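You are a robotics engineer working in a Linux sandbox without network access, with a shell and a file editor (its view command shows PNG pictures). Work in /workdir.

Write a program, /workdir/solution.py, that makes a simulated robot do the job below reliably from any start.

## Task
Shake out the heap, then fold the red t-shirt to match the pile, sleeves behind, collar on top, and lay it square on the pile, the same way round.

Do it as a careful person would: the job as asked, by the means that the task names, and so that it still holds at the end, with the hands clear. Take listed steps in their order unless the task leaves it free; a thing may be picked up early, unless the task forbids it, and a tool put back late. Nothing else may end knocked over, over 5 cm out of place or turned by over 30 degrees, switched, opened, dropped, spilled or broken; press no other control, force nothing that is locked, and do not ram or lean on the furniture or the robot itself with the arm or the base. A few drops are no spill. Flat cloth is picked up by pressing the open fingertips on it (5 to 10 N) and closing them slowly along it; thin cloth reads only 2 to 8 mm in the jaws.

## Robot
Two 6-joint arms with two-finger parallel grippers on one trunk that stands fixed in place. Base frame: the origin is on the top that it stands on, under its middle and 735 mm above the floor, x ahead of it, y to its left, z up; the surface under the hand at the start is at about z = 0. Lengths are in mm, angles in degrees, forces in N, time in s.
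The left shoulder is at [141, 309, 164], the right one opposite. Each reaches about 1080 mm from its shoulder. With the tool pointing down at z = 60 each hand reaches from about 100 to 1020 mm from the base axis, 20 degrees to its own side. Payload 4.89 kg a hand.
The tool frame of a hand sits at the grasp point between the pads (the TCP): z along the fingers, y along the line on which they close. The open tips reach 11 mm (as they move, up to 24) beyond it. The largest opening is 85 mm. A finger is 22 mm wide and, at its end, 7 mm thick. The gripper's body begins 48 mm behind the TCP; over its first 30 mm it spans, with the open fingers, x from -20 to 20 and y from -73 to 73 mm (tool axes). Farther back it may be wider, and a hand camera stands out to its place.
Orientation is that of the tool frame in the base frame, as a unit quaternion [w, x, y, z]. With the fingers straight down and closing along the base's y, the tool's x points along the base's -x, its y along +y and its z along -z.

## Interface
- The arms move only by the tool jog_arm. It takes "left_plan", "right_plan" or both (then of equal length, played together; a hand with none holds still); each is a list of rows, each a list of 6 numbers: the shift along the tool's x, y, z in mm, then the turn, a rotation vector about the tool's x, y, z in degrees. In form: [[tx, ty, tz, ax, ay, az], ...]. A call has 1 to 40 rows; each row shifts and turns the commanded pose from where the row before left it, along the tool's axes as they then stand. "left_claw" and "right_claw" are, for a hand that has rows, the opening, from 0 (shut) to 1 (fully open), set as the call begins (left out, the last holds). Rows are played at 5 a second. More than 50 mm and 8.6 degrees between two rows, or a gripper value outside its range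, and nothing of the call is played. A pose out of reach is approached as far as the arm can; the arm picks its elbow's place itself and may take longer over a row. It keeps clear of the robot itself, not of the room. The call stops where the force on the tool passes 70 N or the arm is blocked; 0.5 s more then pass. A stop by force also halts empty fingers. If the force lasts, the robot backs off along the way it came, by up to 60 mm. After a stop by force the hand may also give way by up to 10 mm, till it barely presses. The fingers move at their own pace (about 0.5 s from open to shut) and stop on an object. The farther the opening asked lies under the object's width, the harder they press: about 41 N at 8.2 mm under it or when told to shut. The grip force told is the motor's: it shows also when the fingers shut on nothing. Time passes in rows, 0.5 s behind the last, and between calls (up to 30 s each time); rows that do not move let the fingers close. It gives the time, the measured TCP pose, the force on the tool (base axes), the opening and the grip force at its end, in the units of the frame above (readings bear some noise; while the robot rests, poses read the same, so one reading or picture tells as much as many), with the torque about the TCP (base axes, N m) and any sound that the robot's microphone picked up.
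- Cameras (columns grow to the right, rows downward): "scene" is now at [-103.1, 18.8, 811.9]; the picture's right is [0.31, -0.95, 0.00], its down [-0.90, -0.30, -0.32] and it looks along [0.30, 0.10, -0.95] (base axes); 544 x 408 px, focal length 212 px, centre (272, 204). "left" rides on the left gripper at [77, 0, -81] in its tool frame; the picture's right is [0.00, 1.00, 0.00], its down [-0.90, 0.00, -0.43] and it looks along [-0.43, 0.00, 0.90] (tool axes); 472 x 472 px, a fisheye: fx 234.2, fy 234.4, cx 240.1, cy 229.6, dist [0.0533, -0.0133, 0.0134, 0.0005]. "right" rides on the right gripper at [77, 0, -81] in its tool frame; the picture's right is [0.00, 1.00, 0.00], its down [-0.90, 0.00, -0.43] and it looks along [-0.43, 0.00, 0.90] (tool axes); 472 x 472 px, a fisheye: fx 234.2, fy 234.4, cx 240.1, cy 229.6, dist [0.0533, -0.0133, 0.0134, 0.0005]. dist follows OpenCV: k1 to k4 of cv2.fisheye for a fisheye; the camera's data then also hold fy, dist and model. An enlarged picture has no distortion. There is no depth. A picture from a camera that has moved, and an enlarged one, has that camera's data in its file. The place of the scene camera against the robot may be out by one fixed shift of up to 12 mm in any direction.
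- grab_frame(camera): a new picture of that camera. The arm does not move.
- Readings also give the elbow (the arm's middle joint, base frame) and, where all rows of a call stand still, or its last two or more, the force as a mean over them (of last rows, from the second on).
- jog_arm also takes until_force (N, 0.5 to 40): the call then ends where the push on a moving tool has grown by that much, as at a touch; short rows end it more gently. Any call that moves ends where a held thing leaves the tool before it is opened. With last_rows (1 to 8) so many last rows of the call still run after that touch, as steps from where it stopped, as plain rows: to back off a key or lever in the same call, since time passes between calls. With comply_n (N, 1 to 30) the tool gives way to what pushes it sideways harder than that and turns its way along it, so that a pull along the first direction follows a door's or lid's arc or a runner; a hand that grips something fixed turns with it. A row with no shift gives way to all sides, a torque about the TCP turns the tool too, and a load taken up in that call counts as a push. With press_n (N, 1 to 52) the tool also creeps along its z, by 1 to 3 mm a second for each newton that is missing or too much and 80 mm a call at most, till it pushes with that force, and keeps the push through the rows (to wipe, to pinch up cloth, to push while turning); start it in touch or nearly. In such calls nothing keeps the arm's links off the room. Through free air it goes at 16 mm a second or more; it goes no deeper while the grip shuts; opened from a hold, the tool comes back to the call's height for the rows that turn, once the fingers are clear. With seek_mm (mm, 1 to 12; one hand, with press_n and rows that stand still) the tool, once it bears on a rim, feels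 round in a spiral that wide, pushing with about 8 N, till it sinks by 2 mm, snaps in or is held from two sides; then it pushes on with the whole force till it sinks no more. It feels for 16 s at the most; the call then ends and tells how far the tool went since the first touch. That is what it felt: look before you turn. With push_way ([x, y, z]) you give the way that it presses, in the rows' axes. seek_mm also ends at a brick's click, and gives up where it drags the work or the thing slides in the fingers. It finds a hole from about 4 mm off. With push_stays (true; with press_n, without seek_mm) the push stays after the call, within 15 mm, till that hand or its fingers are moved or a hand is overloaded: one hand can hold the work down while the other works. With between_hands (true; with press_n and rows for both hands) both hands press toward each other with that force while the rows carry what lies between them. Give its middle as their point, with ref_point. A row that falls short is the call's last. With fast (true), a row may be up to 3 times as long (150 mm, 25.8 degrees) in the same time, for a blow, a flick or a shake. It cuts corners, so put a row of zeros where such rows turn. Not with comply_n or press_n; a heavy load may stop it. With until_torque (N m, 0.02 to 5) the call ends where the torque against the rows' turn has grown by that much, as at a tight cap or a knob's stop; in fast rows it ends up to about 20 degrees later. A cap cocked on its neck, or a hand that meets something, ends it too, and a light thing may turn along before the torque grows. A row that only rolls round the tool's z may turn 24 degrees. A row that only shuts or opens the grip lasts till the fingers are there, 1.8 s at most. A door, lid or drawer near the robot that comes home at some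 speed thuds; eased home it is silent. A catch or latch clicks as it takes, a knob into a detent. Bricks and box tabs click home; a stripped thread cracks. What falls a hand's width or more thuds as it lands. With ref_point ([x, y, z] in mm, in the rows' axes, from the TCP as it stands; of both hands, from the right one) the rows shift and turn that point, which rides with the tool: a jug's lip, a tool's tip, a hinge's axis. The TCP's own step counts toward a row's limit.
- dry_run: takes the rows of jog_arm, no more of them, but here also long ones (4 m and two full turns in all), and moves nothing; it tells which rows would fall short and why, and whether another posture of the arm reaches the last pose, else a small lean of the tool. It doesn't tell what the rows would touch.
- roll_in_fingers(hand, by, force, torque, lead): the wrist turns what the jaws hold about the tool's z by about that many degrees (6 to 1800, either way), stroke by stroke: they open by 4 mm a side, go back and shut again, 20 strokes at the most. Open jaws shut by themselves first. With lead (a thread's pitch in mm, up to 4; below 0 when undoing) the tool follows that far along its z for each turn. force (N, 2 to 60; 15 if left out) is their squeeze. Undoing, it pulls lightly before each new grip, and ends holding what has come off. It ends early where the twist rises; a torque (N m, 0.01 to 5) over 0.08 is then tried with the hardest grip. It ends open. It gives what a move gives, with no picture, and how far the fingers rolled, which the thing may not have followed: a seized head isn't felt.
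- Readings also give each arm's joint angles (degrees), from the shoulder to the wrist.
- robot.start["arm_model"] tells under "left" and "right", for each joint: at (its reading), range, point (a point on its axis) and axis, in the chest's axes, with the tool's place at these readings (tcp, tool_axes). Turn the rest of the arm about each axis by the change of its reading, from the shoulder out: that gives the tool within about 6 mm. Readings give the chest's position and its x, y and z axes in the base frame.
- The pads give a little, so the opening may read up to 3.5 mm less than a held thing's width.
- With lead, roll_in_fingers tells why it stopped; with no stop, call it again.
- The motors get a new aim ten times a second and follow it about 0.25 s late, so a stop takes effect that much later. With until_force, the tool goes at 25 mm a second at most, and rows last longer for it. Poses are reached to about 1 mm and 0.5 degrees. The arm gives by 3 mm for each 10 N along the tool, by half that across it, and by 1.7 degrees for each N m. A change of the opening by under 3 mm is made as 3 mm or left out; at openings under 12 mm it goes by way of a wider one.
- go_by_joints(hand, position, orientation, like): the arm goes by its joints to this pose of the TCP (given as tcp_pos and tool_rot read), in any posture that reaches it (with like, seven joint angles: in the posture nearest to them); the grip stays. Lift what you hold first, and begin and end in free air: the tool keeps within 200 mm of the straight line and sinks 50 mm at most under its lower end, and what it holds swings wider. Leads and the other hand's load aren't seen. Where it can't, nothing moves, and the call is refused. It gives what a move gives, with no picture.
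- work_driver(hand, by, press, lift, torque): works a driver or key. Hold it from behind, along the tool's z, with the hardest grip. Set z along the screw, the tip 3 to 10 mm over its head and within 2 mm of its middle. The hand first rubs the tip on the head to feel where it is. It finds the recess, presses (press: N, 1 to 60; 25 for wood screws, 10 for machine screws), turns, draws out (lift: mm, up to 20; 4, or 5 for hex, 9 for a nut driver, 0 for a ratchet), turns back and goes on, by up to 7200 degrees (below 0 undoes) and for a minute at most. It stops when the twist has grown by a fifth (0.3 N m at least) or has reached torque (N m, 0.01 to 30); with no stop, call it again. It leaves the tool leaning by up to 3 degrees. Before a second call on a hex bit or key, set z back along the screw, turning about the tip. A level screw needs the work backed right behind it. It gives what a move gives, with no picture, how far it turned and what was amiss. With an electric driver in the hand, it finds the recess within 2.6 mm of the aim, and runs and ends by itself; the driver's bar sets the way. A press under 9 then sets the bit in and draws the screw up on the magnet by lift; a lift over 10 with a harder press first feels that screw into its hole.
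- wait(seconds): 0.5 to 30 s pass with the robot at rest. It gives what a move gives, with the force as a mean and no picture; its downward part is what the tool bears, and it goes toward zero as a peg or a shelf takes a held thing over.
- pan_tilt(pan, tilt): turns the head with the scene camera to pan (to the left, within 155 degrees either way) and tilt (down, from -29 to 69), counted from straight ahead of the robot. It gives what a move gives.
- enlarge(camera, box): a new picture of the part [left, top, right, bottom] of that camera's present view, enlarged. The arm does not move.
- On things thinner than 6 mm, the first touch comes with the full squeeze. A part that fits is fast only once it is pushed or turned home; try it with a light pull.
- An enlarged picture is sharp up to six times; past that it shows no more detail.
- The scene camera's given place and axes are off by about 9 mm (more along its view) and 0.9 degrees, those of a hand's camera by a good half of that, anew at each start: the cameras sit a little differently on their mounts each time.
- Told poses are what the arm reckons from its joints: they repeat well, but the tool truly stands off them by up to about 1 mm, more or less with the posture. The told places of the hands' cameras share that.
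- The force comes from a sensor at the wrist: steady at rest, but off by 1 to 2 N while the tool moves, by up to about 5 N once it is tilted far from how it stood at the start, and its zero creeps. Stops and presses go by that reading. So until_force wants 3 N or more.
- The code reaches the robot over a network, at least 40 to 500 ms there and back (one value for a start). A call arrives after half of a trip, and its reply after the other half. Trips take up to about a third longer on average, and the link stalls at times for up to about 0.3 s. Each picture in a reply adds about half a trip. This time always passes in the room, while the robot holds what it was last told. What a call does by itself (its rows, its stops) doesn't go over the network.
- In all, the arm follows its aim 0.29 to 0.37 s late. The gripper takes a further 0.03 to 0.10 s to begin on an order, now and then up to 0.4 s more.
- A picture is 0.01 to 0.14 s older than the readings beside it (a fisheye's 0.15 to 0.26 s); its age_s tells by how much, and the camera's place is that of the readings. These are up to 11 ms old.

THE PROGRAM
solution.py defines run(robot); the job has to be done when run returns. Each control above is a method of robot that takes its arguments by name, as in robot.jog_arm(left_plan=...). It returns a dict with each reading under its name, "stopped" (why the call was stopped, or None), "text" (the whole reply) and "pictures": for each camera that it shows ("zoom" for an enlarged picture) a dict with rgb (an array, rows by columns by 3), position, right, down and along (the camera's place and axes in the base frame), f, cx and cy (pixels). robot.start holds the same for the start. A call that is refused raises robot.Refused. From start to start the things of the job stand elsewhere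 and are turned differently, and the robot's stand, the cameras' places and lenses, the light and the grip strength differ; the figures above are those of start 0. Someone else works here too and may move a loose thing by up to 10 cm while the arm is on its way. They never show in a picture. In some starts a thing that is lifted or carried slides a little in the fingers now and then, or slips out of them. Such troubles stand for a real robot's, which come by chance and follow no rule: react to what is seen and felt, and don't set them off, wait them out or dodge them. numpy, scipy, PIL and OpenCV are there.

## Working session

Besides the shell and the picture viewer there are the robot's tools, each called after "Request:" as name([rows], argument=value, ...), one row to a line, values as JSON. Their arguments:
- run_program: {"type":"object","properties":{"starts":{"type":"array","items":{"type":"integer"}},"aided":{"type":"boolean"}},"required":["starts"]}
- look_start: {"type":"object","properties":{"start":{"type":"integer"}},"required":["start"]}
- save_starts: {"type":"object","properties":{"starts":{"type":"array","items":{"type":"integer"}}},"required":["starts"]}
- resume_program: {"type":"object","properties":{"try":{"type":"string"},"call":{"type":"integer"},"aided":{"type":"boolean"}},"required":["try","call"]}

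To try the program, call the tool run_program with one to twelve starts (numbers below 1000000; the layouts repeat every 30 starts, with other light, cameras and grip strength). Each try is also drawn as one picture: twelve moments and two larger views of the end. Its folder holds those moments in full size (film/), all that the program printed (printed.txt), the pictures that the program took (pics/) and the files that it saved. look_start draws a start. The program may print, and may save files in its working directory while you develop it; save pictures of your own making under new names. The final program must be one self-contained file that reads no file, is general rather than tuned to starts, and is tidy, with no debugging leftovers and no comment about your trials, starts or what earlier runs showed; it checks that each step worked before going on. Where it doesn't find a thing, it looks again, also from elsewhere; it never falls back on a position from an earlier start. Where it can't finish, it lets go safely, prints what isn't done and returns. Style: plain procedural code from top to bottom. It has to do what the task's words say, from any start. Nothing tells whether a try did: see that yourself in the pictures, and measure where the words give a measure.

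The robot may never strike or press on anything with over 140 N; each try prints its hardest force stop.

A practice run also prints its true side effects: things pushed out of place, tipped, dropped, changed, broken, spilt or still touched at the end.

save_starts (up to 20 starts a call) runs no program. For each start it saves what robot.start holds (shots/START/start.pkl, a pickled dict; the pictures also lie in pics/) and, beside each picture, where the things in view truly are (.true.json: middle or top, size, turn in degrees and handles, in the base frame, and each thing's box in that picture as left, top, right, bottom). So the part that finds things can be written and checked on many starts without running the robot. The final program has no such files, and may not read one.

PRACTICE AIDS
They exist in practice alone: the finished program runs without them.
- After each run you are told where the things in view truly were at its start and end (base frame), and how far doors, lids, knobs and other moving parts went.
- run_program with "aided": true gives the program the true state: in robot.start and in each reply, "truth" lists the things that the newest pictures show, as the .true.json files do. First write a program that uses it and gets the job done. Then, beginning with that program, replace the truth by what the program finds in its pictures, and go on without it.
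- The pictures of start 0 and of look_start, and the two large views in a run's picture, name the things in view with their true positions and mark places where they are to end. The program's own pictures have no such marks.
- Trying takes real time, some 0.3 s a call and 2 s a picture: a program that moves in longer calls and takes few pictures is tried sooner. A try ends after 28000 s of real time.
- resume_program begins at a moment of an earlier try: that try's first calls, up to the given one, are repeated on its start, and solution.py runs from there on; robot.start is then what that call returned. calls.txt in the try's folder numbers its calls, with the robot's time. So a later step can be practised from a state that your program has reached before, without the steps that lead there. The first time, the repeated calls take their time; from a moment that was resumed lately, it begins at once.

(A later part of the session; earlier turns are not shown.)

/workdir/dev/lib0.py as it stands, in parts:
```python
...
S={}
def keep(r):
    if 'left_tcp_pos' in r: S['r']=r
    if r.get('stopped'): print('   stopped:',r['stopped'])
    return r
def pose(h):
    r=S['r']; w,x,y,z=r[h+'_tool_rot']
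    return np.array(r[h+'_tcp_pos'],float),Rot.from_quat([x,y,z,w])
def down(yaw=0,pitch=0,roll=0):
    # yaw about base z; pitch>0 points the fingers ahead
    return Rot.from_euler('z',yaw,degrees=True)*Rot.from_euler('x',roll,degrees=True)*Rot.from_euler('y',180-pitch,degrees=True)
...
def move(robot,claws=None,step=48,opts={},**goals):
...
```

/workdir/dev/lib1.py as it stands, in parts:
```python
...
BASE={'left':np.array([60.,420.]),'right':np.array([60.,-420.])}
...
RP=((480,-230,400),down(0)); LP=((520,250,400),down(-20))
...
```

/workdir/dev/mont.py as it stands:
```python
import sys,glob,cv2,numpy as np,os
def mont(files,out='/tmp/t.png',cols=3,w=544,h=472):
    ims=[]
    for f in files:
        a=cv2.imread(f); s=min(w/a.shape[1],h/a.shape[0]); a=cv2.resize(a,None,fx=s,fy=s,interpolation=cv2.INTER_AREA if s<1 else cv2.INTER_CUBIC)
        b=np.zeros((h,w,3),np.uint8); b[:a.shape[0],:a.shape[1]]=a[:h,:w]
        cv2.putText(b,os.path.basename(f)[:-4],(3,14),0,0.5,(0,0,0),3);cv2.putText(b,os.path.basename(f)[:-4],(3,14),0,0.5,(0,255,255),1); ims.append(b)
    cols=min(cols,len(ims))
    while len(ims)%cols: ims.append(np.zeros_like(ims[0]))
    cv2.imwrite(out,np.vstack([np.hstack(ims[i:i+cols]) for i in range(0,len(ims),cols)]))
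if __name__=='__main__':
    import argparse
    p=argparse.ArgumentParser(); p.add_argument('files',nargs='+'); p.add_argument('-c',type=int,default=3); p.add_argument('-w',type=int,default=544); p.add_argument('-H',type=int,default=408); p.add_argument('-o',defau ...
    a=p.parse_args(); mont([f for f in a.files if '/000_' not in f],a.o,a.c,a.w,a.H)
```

View /tmp/t.png

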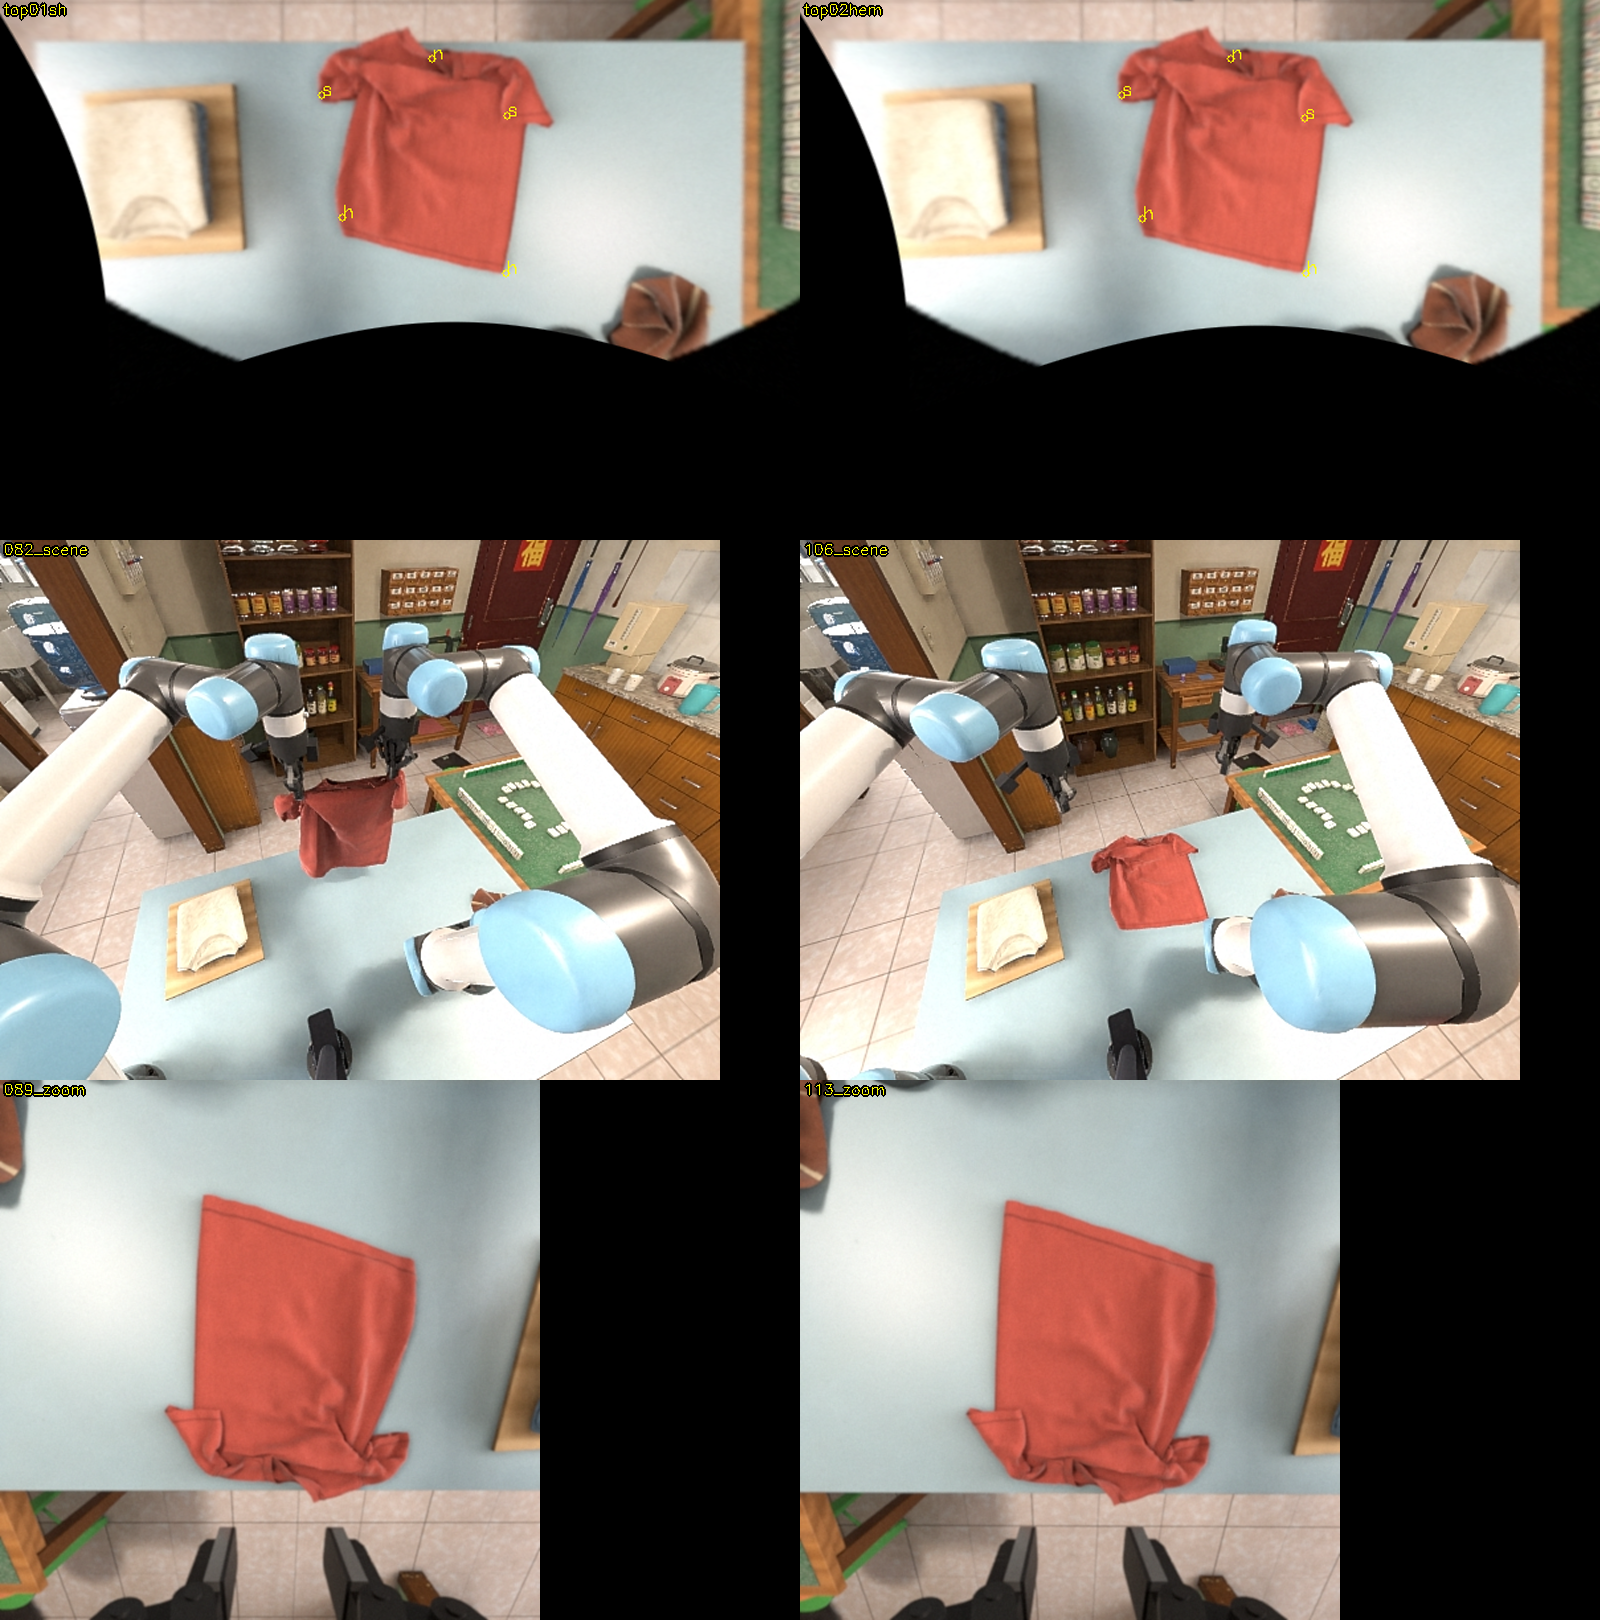

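```bash
cd /workdir; cat > dev/lib2.py <<'EOF'
SIDE={'left':1,'right':-1}
def posture(h,p,R):
    t=R.apply([0,0,1]); W=np.asarray(p,float)-242*t-np.r_[BASE[h],164]
    r=np.hypot(W[0],W[1])
    if r<140: return None
    az=np.arctan2(W[1],W[0])+SIDE[h]*np.arcsin(134/r)
    e=np.array([np.cos(az),np.sin(az),0]); n=np.array([-e[1],e[0],0])
    k=np.cross(t,n); k/=np.linalg.norm(k)
    V=W-100*k; u,v=V@e,V[2]; D=np.hypot(u,v)
    if D>817: return dict(D=D)
    a=np.arctan2(v,u)+np.arccos(np.clip((425**2+D*D-392**2)/(2*425*D),-1,1))
    bend=180-np.degrees(np.arccos(np.clip((425**2+392**2-D*D)/(2*425*392),-1,1)))
    x=-R.apply([1,0,0]); roll=np.degrees(np.arctan2(-np.cross(k,x)@t,k@x))
    return dict(D=D,az=np.degrees(az),lean=90-np.degrees(a),bend=bend,roll=SIDE[h]*roll,elbow=np.r_[BASE[h],164]+425*(np.cos(a)*e+[0,0,np.sin(a)]))
EOF
cat > dev/e4.py <<'EOF'
def dry(robot,**g):
    a={}
    for h,W in g.items():
        p0,R0=pose(h); rows=[]
        for p1,R1 in W:
            rows.append([float(v) for v in np.r_[R0.inv().apply(np.array(p1)-p0),np.degrees((R0.inv()*R1).as_rotvec())]]); p0,R0=np.array(p1,float),R1
        a[h+'_plan']=rows
    try: t=robot.dry_run(**a)['text']
    except robot.Refused as e: t='REFUSED '+str(e)
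    print({h:(np.round(W[-1][0]).tolist(),{k:np.round(v).tolist() for k,v in (posture(h,*W[-1]) or {}).items()}) for h,W in g.items()},'\n     ->',t[:260].replace('\n',' | '))
def run(robot):
    keep(robot.start)
    move(robot,left=LP,right=RP)
    for h in ('left','right'): print(S['r'][h+'_joint angles'],S['r'][h+'_elbow'],posture(h,*pose(h)))
    for r in (225,240,255):
        for yaw in (30,120,-60):
            dry(robot,right=[((60+r*.85,-420+r*.53,200),down(yaw)),((60+r*.85,-420+r*.53,22),down(yaw))])
    for t in (-15,-30): dry(robot,right=[((230,-330,200),down(10,t)),((230,-330,22),down(10,t))])
    for p in [(100,60),(60,100),(20,150),(100,0),(140,-60),(70,210)]:
        dry(robot,right=[((250,100,220),down(60)),((*p,200),down(150)),((*p,22),down(150))])
    for p in [(200,-320),(230,-350),(300,-400),(500,-370),(500,-400)]:
        dry(robot,left=[((*p,150),down(-60)),((*p,22),down(-60))],right=[((500,-600,300),down(0))]*2)
    for d in (90,110,130,150):
        dry(robot,left=[((400,-200+d/2,60),down(-90))],right=[((400,-200-d/2,60),down(90))])
        dry(robot,left=[((400,-200+d/2,60),down(0))],right=[((400,-200-d/2,60),down(0))])
    for y in (0,-150,-300):
      for s in (1,-1):
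        dry(robot,left=[((400+s*80,y+200,200),down(-60)),((400+s*80,y,40),down(-90-90*s))],right=[((400-s*80,y-100,200),down(0)),((400-s*80,y,40),down(90-90*s))])
    dry(robot,left=[((450,360,200),down(-10,-30)),((240,360,80),down(-10,-45))],right=[((450,200,200),down(30)),((255,210,80),down(10,-45))])
    dry(robot,left=[((450,360,200),down(-10,-30)),((240,360,80),down(-10,-45))],right=[((450,200,200),down(30)),((255,210,80),down(90))])
EOF
cat dev/lib0.py dev/lib1.py dev/lib2.py dev/e4.py > solution.py
```

```text
(no output)
```

Request:
run_program(starts=[0])

```text
start 0: the program ran to its end; ended at 10 s after 39 calls; force stops 0; side effects: none; picture: runs/011_start0/film.png
truly, at the start (base frame, mm): red t-shirt middle [117.0, 111.0, 32.0], its own corners (two of the hem, then the upper outer ends) [[196.0, 115.0, 1.0], [124.0, 106.0, 1.0], [68.0, 209.0, 1.0], [172.0, 34.0, 1.0]], the middle of its top edge [33.0, 133.0, 5.0], 21% lying open; folded cream t-shirt middle [419.0, 274.0, 41.0], turned 81.0 degrees; folded blue t-shirt middle [422.0, 287.0, 20.0], turned 78.0 degrees; linen board middle [421.0, 278.0, 5.0], turned 79.0 degrees
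truly, at the end (base frame, mm): red t-shirt middle [117.0, 111.0, 32.0], its own corners (two of the hem, then the upper outer ends) [[196.0, 115.0, 1.0], [124.0, 106.0, 1.0], [68.0, 209.0, 1.0], [172.0, 34.0, 1.0]], the middle of its top edge [33.0, 133.0, 5.0], 21% lying open; folded cream t-shirt middle [419.0, 274.0, 41.0], turned 81.0 degrees; folded blue t-shirt middle [422.0, 287.0, 20.0], turned 78.0 degrees; linen board middle [421.0, 278.0, 5.0], turned 79.0 degrees
 ([320, 0, 40], {'D': 394.0, 'az': -43.0, 'lean': 15.0, 'bend': 123.0, 'roll': 43.0, 'elbow': [144.0, 343.0, 574.0]}), 'right': ([480, 0, 40], {'D': 493.0, 'az': 32.0, 'lean': 26.0, 'bend': 106.0, 'roll': -148.0, 'elbow': [220.0, -320.0, 545.0]})} 
     -> every row is in reach
{'left': ([480, -150, 40], {'D': 607.0, 'az': -43.0, 'lean': 39.0, 'bend': 84.0, 'roll': -137.0, 'elbow': [256.0, 239.0, 495.0]}), 'right': ([320, -150, 40], {'D': 277.0, 'az': 25.0, 'lean': 1.0, 'bend': 141.0, 'roll': 25.0, 'elbow': [66.0, -417.0, 589.0]})} 
     -> every row is in reach
{'left': ([320, -150, 40], {'D': 525.0, 'az': -53.0, 'lean': 30.0, 'bend': 100.0, 'roll': 53.0, 'elbow': [187.0, 251.0, 533.0]}), 'right': ([480, -150, 40], {'D': 399.0, 'az': 17.0, 'lean': 16.0, 'bend': 122.0, 'roll': -163.0, 'elbow': [172.0, -385.0, 572.0]})} 
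     -> left hand would fall short: row 2 (row 2: the arm would meet the other arm; short by 32.0 mm and 8.0 degrees; another posture of the arm reaches the last pose) | right hand would fall short: row 2 (row 2: the arm would meet the other arm; short by 15.0 mm and 15
{'left': ([480, -300, 40], {'D': 732.0, 'az': -50.0, 'lean': 56.0, 'bend': 53.0, 'roll': -130.0, 'elbow': [283.0, 150.0, 405.0]}), 'right': ([320, -300, 40], {'D': 193.0, 'az': -3.0, 'lean': -15.0, 'bend': 153.0, 'roll': -3.0, 'elbow': [-47.0, -414.0, 575.0]})} 
     -> every row is in reach
{'left': ([320, -300, 40], {'D': 664.0, 'az': -60.0, 'lean': 46.0, 'bend': 71.0, 'roll': 60.0, 'elbow': [212.0, 156.0, 460.0]}), 'right': ([480, -300, 40], {'D': 337.0, 'az': -2.0, 'lean': 9.0, 'bend': 131.0, 'roll': 178.0, 'elbow': [126.0, -422.0, 584.0]})} 
     -> left hand would fall short: row 2 (row 2: the arm would meet the other arm; short by 76.0 mm and 18.0 degrees; another posture of the arm reaches the last pose) | right hand would fall short: row 2 (row 2: the arm would meet the other arm; short by 51.0 mm and 4
{'left': ([240, 360, 80], {'D': 305.0, 'az': 7.0, 'lean': -3.0, 'bend': 136.0, 'roll': -13.0, 'elbow': [36.0, 417.0, 588.0]}), 'right': ([255, 210, 80], {'D': 678.0, 'az': 51.0, 'lean': 45.0, 'bend': 68.0, 'roll': 31.0, 'elbow': [250.0, -187.0, 464.0]})} 
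     -> every row is in reach
{'left': ([240, 360, 80], {'D': 305.0, 'az': 7.0, 'lean': -3.0, 'bend': 136.0, 'roll': -13.0, 'elbow': [36.0, 417.0, 588.0]}), 'right': ([255, 210, 80], {'D': 568.0, 'az': 61.0, 'lean': 30.0, 'bend': 92.0, 'roll': -29.0, 'elbow': [164.0, -233.0, 531.0]})} 
     -> every row is in reach
```

```bash
cd /workdir; sed -e "s/'//g; s/\.0//g" runs/011_start0/printed.txt | cut -c1-300
```

```text
[4.4, -2.4, 0, 84.5, 82.2, 90, -15.5] [42, 413.9, 589] {D: np.float64(605.1280248776046), az: np.float64(-4.4691824564309055), lean: np.float64(-2.330010768773107), bend: np.float64(84.50775273113868), roll: np.float64(-15.56668649223386), elbow: array([ 42.77409749, 421.34638568, 588.64862596])}
[7.4, -6.4, 0, 88.3, 82, 90, 7.4] [12.1, -419.1, 586] {D: np.float64(586.4030950452561), az: np.float64(7.332864841846242), lean: np.float64(-6.441378732406534), bend: np.float64(88.35250386662432), roll: np.float64(7.4475671623545106), elbow: array([  12.71064628, -4268547825,  586.31704202])}
{right: ([251, -301, 22], {D: 129, az: -5, lean: -27, bend: 162, roll: -35, elbow: [-135, -404, 541]})} 
     -> right hand would fall short: row 2 (row 2: the arm would meet the robots body; short by 31 mm and 0 degrees; no clear posture reaches the last pose from here; it does with the tool turned by [-14, 4, 0] degrees about the base axes)
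{right: ([251, -301, 22], {D: 129, az: -5, lean: -27, bend: 162, roll: -125, elbow: [-135, -404, 541]})} 
     -> right hand would fall short: row 2 (row 2: the arm would meet the robots body; short by 31 mm and 0 degrees; no clear posture reaches the last pose from here; it does with the tool turned by [-4, -14, 0] degrees about the base axes)
{right: ([251, -301, 22], {D: 129, az: -5, lean: -27, bend: 162, roll: 55, elbow: [-135, -404, 541]})} 
     -> right hand would fall short: row 2 (row 2: the arm would meet the robots body; short by 31 mm and 0 degrees; no clear posture reaches the last pose from here; it does with the tool turned by [-8, 13, 0] degrees about the base axes)
{right: ([264, -293, 22], {D: 141, az: -2, lean: -22, bend: 161, roll: -32, elbow: [-100, -415, 558]})} 
     -> right hand would fall short: row 2 (row 2: the arm would meet the robots body; short by 17 mm and 0 degrees; no clear posture reaches the last pose from here; it does with the tool turned by [-14, 4, 0] degrees about the base axes)
{right: ([264, -293, 22], {D: 141, az: -2, lean: -22, bend: 161, roll: -122, elbow: [-100, -415, 558]})} 
     -> right hand would fall short: row 2 (row 2: the arm would meet the robots body; short by 17 mm and 0 degrees; no clear posture reaches the last pose from here; it does with the tool turned by [8, -13, 0] degrees about the base axes)
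{right: ([264, -293, 22], {D: 141, az: -2, lean: -22, bend: 161, roll: 58, elbow: [-100, -415, 558]})} 
     -> right hand would fall short: row 2 (row 2: the arm would meet the robots body; short by 17 mm and 0 degrees; no clear posture reaches the last pose from here; it does with the tool turned by [-8, 13, 0] degrees about the base axes)
{right: ([277, -285, 22], {D: 154, az: 0, lean: -18, bend: 159, roll: -30, elbow: [-69, -421, 569]})} 
     -> every row is in reach
{right: ([277, -285, 22], {D: 154, az: 0, lean: -18, bend: 159, roll: -120, elbow: [-69, -421, 569]})} 
     -> every row is in reach
{right: ([277, -285, 22], {D: 154, az: 0, lean: -18, bend: 159, roll: 60, elbow: [-69, -421, 569]})} 
     -> every row is in reach
{right: ([230, -330, 22], {D: 165, az: -8, lean: -22, bend: 157, roll: -18, elbow: [-98, -396, 558]})} 
     -> every row is in reach
{right: ([230, -330, 22], {D: 224, az: -5, lean: -7, bend: 148, roll: -13, elbow: [6, -416, 586]})} 
     -> every row is in reach
{right: ([100, 60, 22], {D: 376, az: 69, lean: 16, bend: 125, roll: -81, elbow: [103, -308, 572]})} 
     -> every row is in reach
{right: ([60, 100, 22], {D: 415, az: 75, lean: 20, bend: 119, roll: -75, elbow: [98, -277, 562]})} 
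     -> every row is in reach
{right: ([20, 150, 22], {D: 466, az: 80, lean: 26, bend: 111, roll: -70, elbow: [91, -238, 547]})} 
     -> right hand would fall short: row 2, 3 (row 2: the arm would meet the other arm; short by 25 mm and 9 degrees; no clear posture reaches the last pose from here; it does with the tool turned by [7, 13, 0] degrees about the base axes)
{right: ([100, 0, 22], {D: 316, az: 66, lean: 10, bend: 135, roll: -84, elbow: [89, -354, 583]})} 
     -> every row is in reach
{right: ([140, -60, 22], {D: 263, az: 56, lean: 3, bend: 143, roll: -94, elbow: [73, -401, 588]})} 
     -> every row is in reach
{right: ([70, 210, 22], {D: 525, az: 77, lean: 32, bend: 100, roll: -73, elbow: [111, -202, 525]})} 
     -> right hand would fall short: row 2, 3 (row 2: the arm would meet the other arm; short by 32 mm and 13 degrees; no clear posture reaches the last pose from here; it does with the tool turned by [29, 8, 0] degrees about the base axes)
{left: ([200, -320, 22], {D: 649, az: -69, lean: 45, bend: 75, roll: 9, elbow: [168, 137, 462]}), right: ([500, -600, 300], {D: 519, az: -39, lean: -4, bend: 101, roll: -39, elbow: [34, -399, 588]})} 
     -> left hand would fall short: row 1 (row 1: the arm would meet the other arm; short by 131 mm and 8 degrees; no clear posture reaches the last pose from here; it does with the tool turned by [-7, 13, 0] degrees about the base axes) | right hand would fal
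{left: ([230, -350, 22], {D: 684, az: -68, lean: 50, bend: 66, roll: 8, elbow: [183, 119, 437]}), right: ([500, -600, 300], {D: 519, az: -39, lean: -4, bend: 101, roll: -39, elbow: [34, -399, 588]})} 
     -> left hand would fall short: row 1 (row 1: the arm would meet the other arm; short by 113 mm and 6 degrees; another posture of the arm reaches the last pose) | right hand would fall short: row 1 (row 1: the arm would meet the other arm; short by 59 mm and 0
{left: ([300, -400, 22], {D: 751, az: -65, lean: 60, bend: 47, roll: 5, elbow: [218, 87, 376]}), right: ([500, -600, 300], {D: 519, az: -39, lean: -4, bend: 101, roll: -39, elbow: [34, -399, 588]})} 
     -> left hand would fall short: row 2 (row 2: the arm would meet the other arm; short by 11 mm and 0 degrees; another posture of the arm reaches the last pose)
{left: ([500, -370, 22], {D: 801, az: -52, lean: 72, bend: 23, roll: -8, elbow: [307, 100, 297]}), right: ([500, -600, 300], {D: 519, az: -39, lean: -4, bend: 101, roll: -39, elbow: [34, -399, 588]})} 
     -> left hand would fall short: row 1 (row 1: joint 3 at its end (1 is at the shoulder); short by 11 mm and 1 degrees; another posture of the arm reaches the last pose)
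{left: ([500, -400, 22], {D: 827}), right: ([500, -600, 300], {D: 519, az: -39, lean: -4, bend: 101, roll: -39, elbow: [34, -399, 588]})} 
     -> left hand would fall short: row 1, 2 (row 1: joint 3 at its end (1 is at the shoulder); short by 49 mm and 3 degrees; no clear posture reaches the last pose from here; it does with the tool turned by [-8, -29, 0] degrees about the base axes)
{left: ([400, -155, 60], {D: 571, az: -48, lean: 33, bend: 91, roll: -42, elbow: [214, 250, 522]}), right: ([400, -245, 60], {D: 293, az: 7, lean: -1, bend: 138, roll: -83, elbow: [51, -421, 589]})} 
     -> every row is in reach
{left: ([400, -155, 60], {D: 571, az: -48, lean: 33, bend: 91, roll: 48, elbow: [214, 250, 522]}), right: ([400, -245, 60], {D: 293, az: 7, lean: -1, bend: 138, roll: 7, elbow: [51, -421, 589]})} 
     -> every row is in reach
{left: ([400, -145, 60], {D: 563, az: -47, lean: 32, bend: 93, roll: -43, elbow: [212, 256, 525]}), right: ([400, -255, 60], {D: 289, az: 5, lean: -2, bend: 139, roll: -85, elbow: [46, -421, 589]})} 
     -> every row is in reach
{left: ([400, -145, 60], {D: 563, az: -47, lean: 32, bend: 93, roll: 47, elbow: [212, 256, 525]}), right: ([400, -255, 60], {D: 289, az: 5, lean: -2, bend: 139, roll: 5, elbow: [46, -421, 589]})} 
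     -> every row is in reach
{left: ([400, -135, 60], {D: 554, az: -47, lean: 31, bend: 95, roll: -43, elbow: [209, 262, 529]}), right: ([400, -265, 60], {D: 285, az: 3, lean: -3, bend: 139, roll: -87, elbow: [41, -421, 589]})} 
     -> every row is in reach
{left: ([400, -135, 60], {D: 554, az: -47, lean: 31, bend: 95, roll: 47, elbow: [209, 262, 529]}), right: ([400, -265, 60], {D: 285, az: 3, lean: -3, bend: 139, roll: 3, elbow: [41, -421, 589]})} 
     -> every row is in reach
{left: ([400, -125, 60], {D: 546, az: -46, lean: 30, bend: 96, roll: -44, elbow: [207, 268, 533]}), right: ([400, -275, 60], {D: 281, az: 2, lean: -3, bend: 140, roll: -88, elbow: [37, -421, 588]})} 
     -> every row is in reach
{left: ([400, -125, 60], {D: 546, az: -46, lean: 30, bend: 96, roll: 46, elbow: [207, 268, 533]}), right: ([400, -275, 60], {D: 281, az: 2, lean: -3, bend: 140, roll: 2, elbow: [37, -421, 588]})} 
     -> every row is in reach
{left: ([480, 0, 40], {D: 493, az: -32, lean: 26, bend: 106, roll: -148, elbow: [220, 320, 545]}), right: ([320, 0, 40], {D: 394, az: 43, lean: 15, bend: 123, roll: 43, elbow: [144, -343, 574]})} 
     -> every row is in reach
{left: ([320, 0, 40], {D: 394, az: -43, lean: 15, bend: 123, roll: 43, elbow: [144, 343, 574]}), right: ([480, 0, 40], {D: 493, az: 32, lean: 26, bend: 106, roll: -148, elbow: [220, -320, 545]})} 
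     -> every row is in reach
{left: ([480, -150, 40], {D: 607, az: -43, lean: 39, bend: 84, roll: -137, elbow: [256, 239, 495]}), right: ([320, -150, 40], {D: 277, az: 25, lean: 1, bend: 141, roll: 25, elbow: [66, -417, 589]})} 
     -> every row is in reach
{left: ([320, -150, 40], {D: 525, az: -53, lean: 30, bend: 100, roll: 53, elbow: [187, 251, 533]}), right: ([480, -150, 40], {D: 399, az: 17, lean: 16, bend: 122, roll: -163, elbow: [172, -385, 572]})} 
     -> left hand would fall short: row 2 (row 2: the arm would meet the other arm; short by 32 mm and 8 degrees; another posture of the arm reaches the last pose) | right hand would fall short: row 2 (row 2: the arm would meet the other arm; short by 15 mm and 15
{left: ([480, -300, 40], {D: 732, az: -50, lean: 56, bend: 53, roll: -130, elbow: [283, 150, 405]}), right: ([320, -300, 40], {D: 193, az: -3, lean: -15, bend: 153, roll: -3, elbow: [-47, -414, 575]})} 
     -> every row is in reach
{left: ([320, -300, 40], {D: 664, az: -60, lean: 46, bend: 71, roll: 60, elbow: [212, 156, 460]}), right: ([480, -300, 40], {D: 337, az: -2, lean: 9, bend: 131, roll: 178, elbow: [126, -422, 584]})} 
     -> left hand would fall short: row 2 (row 2: the arm would meet the other arm; short by 76 mm and 18 degrees; another posture of the arm reaches the last pose) | right hand would fall short: row 2 (row 2: the arm would meet the other arm; short by 51 mm and 4
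{left: ([240, 360, 80], {D: 305, az: 7, lean: -3, bend: 136, roll: -13, elbow: [36, 417, 588]}), right: ([255, 210, 80], {D: 678, az: 51, lean: 45, bend: 68, roll: 31, elbow: [250, -187, 464]})} 
     -> every row is in reach
{left: ([240, 360, 80], {D: 305, az: 7, lean: -3, bend: 136, roll: -13, elbow: [36, 417, 588]}), right: ([255, 210, 80], {D: 568, az: 61, lean: 30, bend: 92, roll: -29, elbow: [164, -233, 531]})} 
     -> every row is in reach
```

```bash
cd /workdir; cat > dev/motion.py <<'EOF'
import numpy as np
import cv2
from scipy.optimize import least_squares
from scipy.spatial.transform import Rotation

HANDS = ("left", "right")
SIDE = {"left": 1, "right": -1}
ARM_BASE = {"left": np.array([60.0, 420.0]), "right": np.array([60.0, -420.0])}
TIP = 23.0                      # from the TCP to the ends of the nearly shut fingers
UP = np.array([0.0, 0.0, 1.0])
now = {}                        # the robot's latest readings


class Trouble(Exception):
    """A step did not work out."""


# ---------------------------------------------------------------- small geometry

def unit(v):
    v = np.asarray(v, float)
    return v / (np.linalg.norm(v) + 1e-9)


def heading(v):
    return np.degrees(np.arctan2(v[1], v[0]))


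def along(angle):
    return np.array([np.cos(np.radians(angle)), np.sin(np.radians(angle))])


def wrap(angle):
    return (angle + 180) % 360 - 180


def at(xy, z):
    return np.array([xy[0], xy[1], z], float)


# ---------------------------------------------------------------- arms

def note(reply):
    if "left_tcp_pos" in reply:
        now.update(reply)
    return reply


def pose(hand):
    w, x, y, z = now[hand + "_tool_rot"]
    return np.array(now[hand + "_tcp_pos"], float), Rotation.from_quat([x, y, z, w])


def down(yaw, pitch=0.0):
    """Fingers down, closing across `yaw`, their tips swung toward `yaw` by `pitch`."""
    return Rotation.from_euler("ZY", [yaw, 180 - pitch], degrees=True)


def yaw_of(rot):
    return heading(rot.apply([0, 1, 0])) - 90


def comfortable(hand, p, rot):
    """Whether the arm takes this pose well within its limits and with its elbow over the table."""
    fingers = rot.apply(UP)
    wrist = p - 242 * fingers - at(ARM_BASE[hand], 164)
    radius = np.hypot(*wrist[:2])
    if radius < 175:
        return False
    ahead = at(along(heading(wrist) + SIDE[hand] * np.degrees(np.arcsin(134 / radius))), 0)
    link = unit(np.cross(fingers, np.cross(UP, ahead)))
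    out, up = (wrist - 100 * link) @ ahead, (wrist - 100 * link)[2]
    span = np.hypot(out, up)
    if not 170 < span < 785:
        return False
    rise = np.arctan2(up, out) + np.arccos((425 ** 2 + span ** 2 - 392 ** 2) / (850 * span))
    elbow_x = ARM_BASE[hand][0] + 425 * np.cos(rise) * ahead[0]
    roll = np.degrees(np.arccos(np.clip(-rot.apply([1, 0, 0]) @ link, -1, 1)))
    return roll < 160 and elbow_x > (-70 if hand == "left" else -220)


def hover(hand, p, yaw, pitch=0.0):
    """A pose at p, leaning to or from the arm's base as little as reach allows."""
    p = np.asarray(p, float)
    axis = np.cross(at(unit(p[:2] - ARM_BASE[hand]), 0), UP)
    for lean in sorted(range(-70, 71, 5), key=abs):
        rot = Rotation.from_rotvec(axis * np.radians(lean)) * down(yaw, pitch)
        if comfortable(hand, p, rot):
            return p, rot
    raise Trouble(f"the {hand} hand cannot reach {np.round(p)}")


def as_rows(start, poses):
    rows = []
    for (p0, r0), (p1, r1) in zip([start] + poses, poses):
        rows.append([*map(float, r0.inv().apply(p1 - p0)), *map(float, (r0.inv() * r1).as_rotvec(degrees=True))])
    return rows


def trace(stations, step, ease, start=None):
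    """Row-sized poses through each hand's stations, in step with each other.

    A running mean over `ease` rows rounds the path; over one swing of the hanging shirt (5 rows) it keeps it still.
    """
    paths = {h: [start[h] if start else pose(h)] for h in stations}
    for k in range(max(map(len, stations.values()))):
        legs = {h: (paths[h][-1], s[min(k, len(s) - 1)]) for h, s in stations.items()}
        turns = {h: (a[1].inv() * b[1]).as_rotvec() for h, (a, b) in legs.items()}
        count = max(max(np.linalg.norm(b[0] - a[0]) / step, np.degrees(np.linalg.norm(turns[h])) / 8.2)
                    for h, (a, b) in legs.items())
        count = max(1, int(np.ceil(count)))
        for h, (a, b) in legs.items():
            paths[h] += [(a[0] + (b[0] - a[0]) * t, a[1] * Rotation.from_rotvec(turns[h] * t))
                         for t in np.arange(1, count + 1) / count]
    for h, path in paths.items():
        path = path[:1] * (ease - 1) + path[1:] + path[-1:] * (ease - 1)
        windows = [path[i:i + ease] for i in range(len(path) - ease + 1)]
        paths[h] = [(np.mean([p for p, _ in w], 0), Rotation.concatenate([r for _, r in w]).mean()) for w in windows]
    return paths


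def play(robot, paths, opening=None, **options):
    """Plays the poses row by row; `opening` (mm) is set as they begin."""
    rows = {h: as_rows(pose(h), path) for h, path in paths.items()}
    for first in range(0, max(map(len, rows.values())), 40):
        call = {h + "_plan": r[first:first + 40] for h, r in rows.items()}
        if opening is not None:
            call.update({h + "_claw": opening / 85 for h in rows})
        reply = note(robot.jog_arm(**call, **options))
        if reply["stopped"]:
            raise Trouble(reply["stopped"])


def move(robot, stations, opening=None, step=48, ease=1):
    play(robot, trace(stations, step, ease), opening)


def in_reach(robot, stations):
    """Asks the robot whether it can pass through these stations without meeting itself."""
    count = max(map(len, stations.values()))
    plans = {h + "_plan": as_rows(pose(h), s + s[-1:] * (count - len(s))) for h, s in stations.items()}
    try:
        return "fall short" not in robot.dry_run(**plans)["text"]
    except robot.Refused:
        return False


def pinch_pose(hand, xy, closing, other=None, z=0.0, slack=60):
    """The pose that sets both fingertips down round xy, closing as nearly along `closing` as reach allows.

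    The hand's camera is kept away from the point `other`, where the other hand works.
    """
    options = []
    for yaw in (heading(closing) + 90, heading(closing) - 90):
        for off in range(-slack, slack + 1, 15):
            for pitch in range(-40, 41, 5):
                cost = abs(pitch) + 0.8 * abs(off) + 0.02 * abs(wrap(yaw + off - heading(xy - ARM_BASE[hand])))
                if other is not None and np.linalg.norm(other - xy) < 260:
                    cost += 200 * max(0, -along(yaw + off) @ unit(other - xy) - 0.3)
                options.append((cost, yaw + off, pitch))
    for cost, yaw, pitch in sorted(options):
        rot = down(yaw, pitch)
        p = at(xy, z + 11 * abs(np.sin(np.radians(pitch)))) - TIP * rot.apply(UP)
        if comfortable(hand, p, rot) and comfortable(hand, p + 90 * UP, rot):
            return p, rot
    raise Trouble(f"the {hand} hand cannot pinch at {np.round(xy)}")


def raised(hand_pose, by):
    return hand_pose[0] + by * UP, hand_pose[1]


def holds(hand):
    return now[hand + "_gripper_width"] > 1.2


def pinch(robot, poses, opening=40):
    """Presses the open fingertips on the cloth and shuts them along it."""
    move(robot, {h: [raised(p, 90), raised(p, 25)] for h, p in poses.items()}, opening)
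    move(robot, {h: [p] for h, p in poses.items()}, step=13)
    trace_("touch")
    play(robot, {h: [pose(h)] for h in poses}, opening=0)
    trace_("shut")
    if not all(map(holds, poses)):
        raise Trouble("the fingers shut on nothing")


def let_go(robot, hands, opening=36):
    play(robot, {h: [raised(pose(h), dz) for dz in (0, 15, 45, 90)] for h in hands}, opening)

EOF
cat > dev/dbg.py <<'EOF'

import time
DBG={}
def trace_(tag):
    print(f"{tag} t={now['time']} real={time.time()-DBG.setdefault('t0',time.time()):.0f}",*[f"{h[0]}:{np.round(now[h+'_tcp_pos']).astype(int).tolist()} F{now[h+'_force']} w{now[h+'_gripper_width']} g{now[h+'_grasp_force']}" for h in HANDS])
def redtruth():
    return [t for t in now.get('truth',[]) if 'red' in t['name']]
def tr():
    t=redtruth()[0]; return np.array(t['own_corners']+[t['neck']],float)
def snap(robot,cam='scene',box=None):
    r=robot.grab_frame(camera=cam) if box is None else robot.enlarge(camera=cam,box=[int(b) for b in box])
    if 'truth' in r: now['truth']=r['truth']
    return r['pictures'][cam if box is None else 'zoom']
EOF
cat > dev/tmpvis.py <<'EOF'
PX=2.0; X1=680; Y1=520; NX=440; NY=660
GX,GY=np.meshgrid(X1-PX*np.arange(NX),Y1-PX*np.arange(NY),indexing='ij')
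def project(cam,P):
    P=np.asarray(P,float)-np.asarray(cam['position'])
    x=P@np.asarray(cam['right']);y=P@np.asarray(cam['down']);z=P@np.asarray(cam['along'])
    if cam.get('model')=='fisheye':
        r=np.hypot(x,y)+1e-9; th=np.arctan2(r,z); k=cam['dist']
        td=th*(1+k[0]*th**2+k[1]*th**4+k[2]*th**6+k[3]*th**8)
        return np.stack([cam['cx']+cam['f']*td*x/r, cam['cy']+cam.get('fy',cam['f'])*td*y/r],-1)
    z=np.maximum(z,1e-3)
    return np.stack([cam['cx']+cam['f']*x/z, cam['cy']+cam['f']*y/z],-1)
def topview(cam,z=5):
    uv=project(cam,np.stack([GX,GY,np.full_like(GX,z)],-1)).astype(np.float32)-0.5
    return cv2.remap(np.ascontiguousarray(cam['rgb']),uv[...,0],uv[...,1],cv2.INTER_LINEAR)
def red(im):
    r,g,b=cv2.split(cv2.GaussianBlur(im.astype(np.float32),(0,0),0.8))
    return (r>1.4*g+3)&(np.abs(g-b)<0.3*(r-b))
def biggest(m):
    n,l,st,_=cv2.connectedComponentsWithStats(m.astype(np.uint8))
    return l==1+np.argmax(st[1:,4])
def hlook(robot,tag='',zoom=True):
    move(robot,{'left':[hover('left',(540,200,380),-40)],'right':[hover('right',(480,-230,400),0)]})
    cam=snap(robot,'right')
    top=topview(cam,3); m=biggest(red(top)&(GX<660)&(GY>-740))
    DBG['n']=DBG.get('n',0)+1
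    o=top[:,:,::-1].copy()
    for p,nm in zip(tr(),['h','h','s','s','n']):
        c=(int((Y1-p[1])/PX),int((X1-p[0])/PX)); cv2.circle(o,c,3,(0,255,255),1); cv2.putText(o,nm,c,0,0.5,(0,255,255),1)
    cv2.imwrite(f'top{DBG["n"]:02d}{tag}.png',o)
    print('look',tag,'t',now['time'],'area',m.sum()*PX*PX/100,{k:v for k,v in redtruth()[0].items() if k not in('name','box')})
    P=np.c_[GX[m],GY[m]]
    if zoom:
        uv=project(cam,np.c_[P,0*P[:,0]]); c=(uv.min(0)+uv.max(0))/2; r=(uv.max(0)-uv.min(0)).max()/2+15
        snap(robot,'right',np.r_[c-r,c+r].clip(0,472))
    return P
def stretch(robot,lim=2.0,n=8,st=8):
    for k in range(n):
        (pl,Rl),(pr,Rr)=pose('left'),pose('right'); u=unit(pl-pr)
        f=(np.array(now['right_force'])-now['left_force'])@u
        print('   span',round(np.linalg.norm(pl-pr)),'pull',round(f,1))
        if f>lim: break
        move(robot,{'left':[(pl+u*st,Rl)],'right':[(pr-u*st,Rr)]})
def pair(c,z,psi,d,rel,pitch=0):
    return {h:hover(h,at(np.asarray(c)+SIDE[h]*d/2*along(psi),z),psi+rel[h]) for h in HANDS}
def via(*pairs): return {h:[p[h] for p in pairs] for h in pairs[0]}
def take2(robot,pl,pr,z=0,opening=40):
    u=unit(pl-pr); n=np.array([u[1],-u[0]])
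    ps={'left':pinch_pose('left',pl,n,pr,z),'right':pinch_pose('right',pr,n,pl,z)}
    print({h:(np.round(p[0]),np.round(p[1].as_euler('ZYX',degrees=True))) for h,p in ps.items()})
    move(robot,{h:[hover(h,p[0]+200*UP,yaw_of(p[1]))] for h,p in ps.items()})
    pinch(robot,ps,opening)
    return {h:wrap(yaw_of(ps[h][1])-heading(u)) for h in HANDS},np.linalg.norm(pl-pr)
def span(): return np.linalg.norm(pose('left')[0]-pose('right')[0])
EOF
cat > dev/e5.py <<'EOF'
def hanglay(robot,rel,d,yc,x0,x1,L):
    move(robot,via(pair((380,yc),440,90,d-5,rel)),opening=0,ease=5); trace_('up')
    stretch(robot,1.5,st=6); d=span(); snap(robot); print(redtruth())
    move(robot,via(pair((x0,yc),L+25,90,d,rel)),ease=5)
    move(robot,via(pair((x1-50,yc),75,90,d,rel),pair((x1,yc),30,90,d,rel)),ease=5)
    let_go(robot,HANDS)
def run(robot):
    note(robot.start)
    P=hlook(robot,'a',False)
    rel,d=take2(robot,np.array([312,-62.]),np.array([247,-298.]),z=-1)
    hanglay(robot,rel,d,-160,190,590,390)
    P=hlook(robot,'hem'); T=tr()
    hm=T[:2,:2].mean(0); a=unit(T[4,:2]-hm); b=np.array([a[1],-a[0]])
    pts=[]
    for s in (1,-1):
        Q=P[np.abs((P-hm)@b-s*120)<6]; q=Q[np.argmax(Q@a)]; pts.append(q-a*18)
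    pts.sort(key=lambda q:-q[1])
    rel,d=take2(robot,*pts,z=0)
    hanglay(robot,rel,d,-190,200,560,370)
    P=hlook(robot,'sh')
EOF
cat dev/motion.py dev/dbg.py dev/tmpvis.py dev/e5.py > solution.py; grep -n . runs/010_start3/calls.txt | sed -n 60,72p
```

```text
60:60 121.0 s jog_arm
61:61 122.0 s jog_arm
62:62 122.9 s jog_arm
63:63 123.0 s grab_frame
64:64 125.7 s jog_arm
65:65 129.6 s jog_arm
66:66 132.1 s jog_arm
67:67 134.9 s jog_arm
68:68 135.0 s grab_frame
69:69 135.2 s enlarge
70:70 137.9 s jog_arm
71:71 140.1 s jog_arm
72:72 141.6 s jog_arm
```

Request:
resume_program(try="runs/010_start3", call=67, aided=true)

```text
start 3: the program ran to its end; ended at 190 s after 31 calls; force stops 0; side effects: none; picture: runs/012_start3/film.png
truly, at the start (base frame, mm): red t-shirt middle [123.0, 129.0, 32.0], its own corners (two of the hem, then the upper outer ends) [[44.0, 125.0, 1.0], [116.0, 134.0, 1.0], [172.0, 31.0, 1.0], [68.0, 206.0, 1.0]], the middle of its top edge [207.0, 107.0, 5.0], 21% lying open; folded cream t-shirt middle [396.0, 247.0, 41.0], turned 95.0 degrees; folded blue t-shirt middle [394.0, 253.0, 20.0], turned 92.0 degrees; linen board middle [397.0, 252.0, 5.0], turned 94.0 degrees
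truly, at the end (base frame, mm): red t-shirt middle [423.0, -200.0, 7.0], its own corners (two of the hem, then the upper outer ends) [[211.0, -364.0, 4.0], [229.0, -81.0, 3.0], [519.0, -1.0, 1.0], [501.0, -347.0, 1.0]], the middle of its top edge [531.0, -196.0, 12.0], 80% lying open; folded cream t-shirt middle [396.0, 247.0, 41.0], turned 95.0 degrees; folded blue t-shirt middle [394.0, 253.0, 20.0], turned 92.0 degrees; linen board middle [397.0, 252.0, 5.0], turned 94.0 degrees
]], 'lies_open': 0.73, 'neck': [583.0, -192.0, 33.0]}
{'left': (array([312., -62.,  22.]), array([ 75.,   0., 180.])), 'right': (array([ 249., -292.,   24.]), array([-105.,  -15., -180.]))}
touch t=142.6 real=-0 l:[312, -62, 24] F[-0.2, 0.9, 6.7] w40.5 g0.7 r:[250, -292, 26] F[-1.8, 0.4, 6.8] w39.5 g0.9
shut t=144.7 real=13 l:[313, -62, 26] F[2.2, 0.9, 9.5] w5.1 g13.8 r:[251, -292, 28] F[0.0, -1.7, 12.1] w3.6 g21.9
up t=148.2 real=39 l:[383, -43, 436] F[-0.4, -0.3, -1.2] w5.1 g13.2 r:[382, -278, 434] F[-0.3, 0.3, -0.7] w3.2 g21.5
   span 235 pull 0.6
   span 246 pull 1.0
   span 259 pull 2.6
[{'name': 'red t-shirt', 'centre': [387.0, -138.0, 214.0], 'corners': [[338.0, 21.0, 108.0], [381.0, -311.0, 414.0], [464.0, -262.0, 87.0], [424.0, 20.0, 73.0]], 'top_z': 427.0, 'own_corners': [[379.0, -308.0, 406.0], [383.0, -15.0, 421.0], [348.0, 19.0, 99.0], [451.0, -263.0, 77.0]], 'lies_open': 0.14, 'neck': [383.0, -129.0, 26.0]}]
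look hem t 161.3 area 1129.88 {'centre': [404.0, -138.0, 7.0], 'corners': [[261.0, -299.0, 17.0], [590.0, -306.0, 10.0], [602.0, -8.0, 21.0], [287.0, 55.0, 10.0]], 'top_z': 31.0, 'own_corners': [[579.0, -306.0, 10.0], [598.0, -16.0, 17.0], [286.0, 45.0, 9.0], [315.0, -274.0, 1.0]], 'lies_open': 0.79, 'neck': [221.0, -122.0, 7.0]}
{'left': (array([278., -12.,  23.]), array([ 82.,   0., 180.])), 'right': (array([ 246., -238.,   24.]), array([ -98.,   -5., -180.]))}
touch t=167.2 real=115 l:[278, -13, 25] F[-0.8, 0.3, 2.8] w40.5 g0.2 r:[247, -237, 25] F[-1.4, -0.1, 3.4] w40.5 g0.0
shut t=172.8 real=164 l:[278, -13, 26] F[0.5, 0.2, 5.3] w4.8 g5.6 r:[248, -237, 26] F[0.0, 0.7, 8.6] w4.0 g21.6
up t=176.3 real=191 l:[379, -78, 437] F[-0.3, 0.0, -0.7] w4.4 g4.8 r:[380, -303, 436] F[-0.2, 0.2, -0.5] w4.0 g22.4
   span 224 pull 0.2
   span 237 pull 0.9
   span 247 pull 0.5
   span 260 pull 1.9
[{'name': 'red t-shirt', 'centre': [383.0, -200.0, 268.0], 'corners': [[367.0, 5.0, 329.0], [339.0, -400.0, 332.0], [374.0, -393.0, 304.0], [399.0, 17.0, 345.0]], 'top_z': 431.0, 'own_corners': [[409.0, -353.0, 49.0], [383.0, -69.0, 61.0], [402.0, 11.0, 357.0], [334.0, -392.0, 344.0]], 'lies_open': 0.16, 'neck': [353.0, -201.0, 400.0]}]
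look sh t 189.9 area 1178.96 {'centre': [423.0, -200.0, 7.0], 'corners': [[213.0, -71.0, 10.0], [211.0, -364.0, 4.0], [556.0, -374.0, 14.0], [548.0, 2.0, 15.0]], 'top_z': 44.0, 'own_corners': [[211.0, -364.0, 4.0], [229.0, -81.0, 3.0], [519.0, -1.0, 1.0], [501.0, -347.0, 1.0]], 'lies_open': 0.8, 'neck': [531.0, -196.0, 12.0]}
```

```bash
cd /workdir; python3 dev/mont.py runs/012_start3/pics/*_{scene,zoom}.png -c 2 -w 800 -H 600
```

```text
(no output)
```

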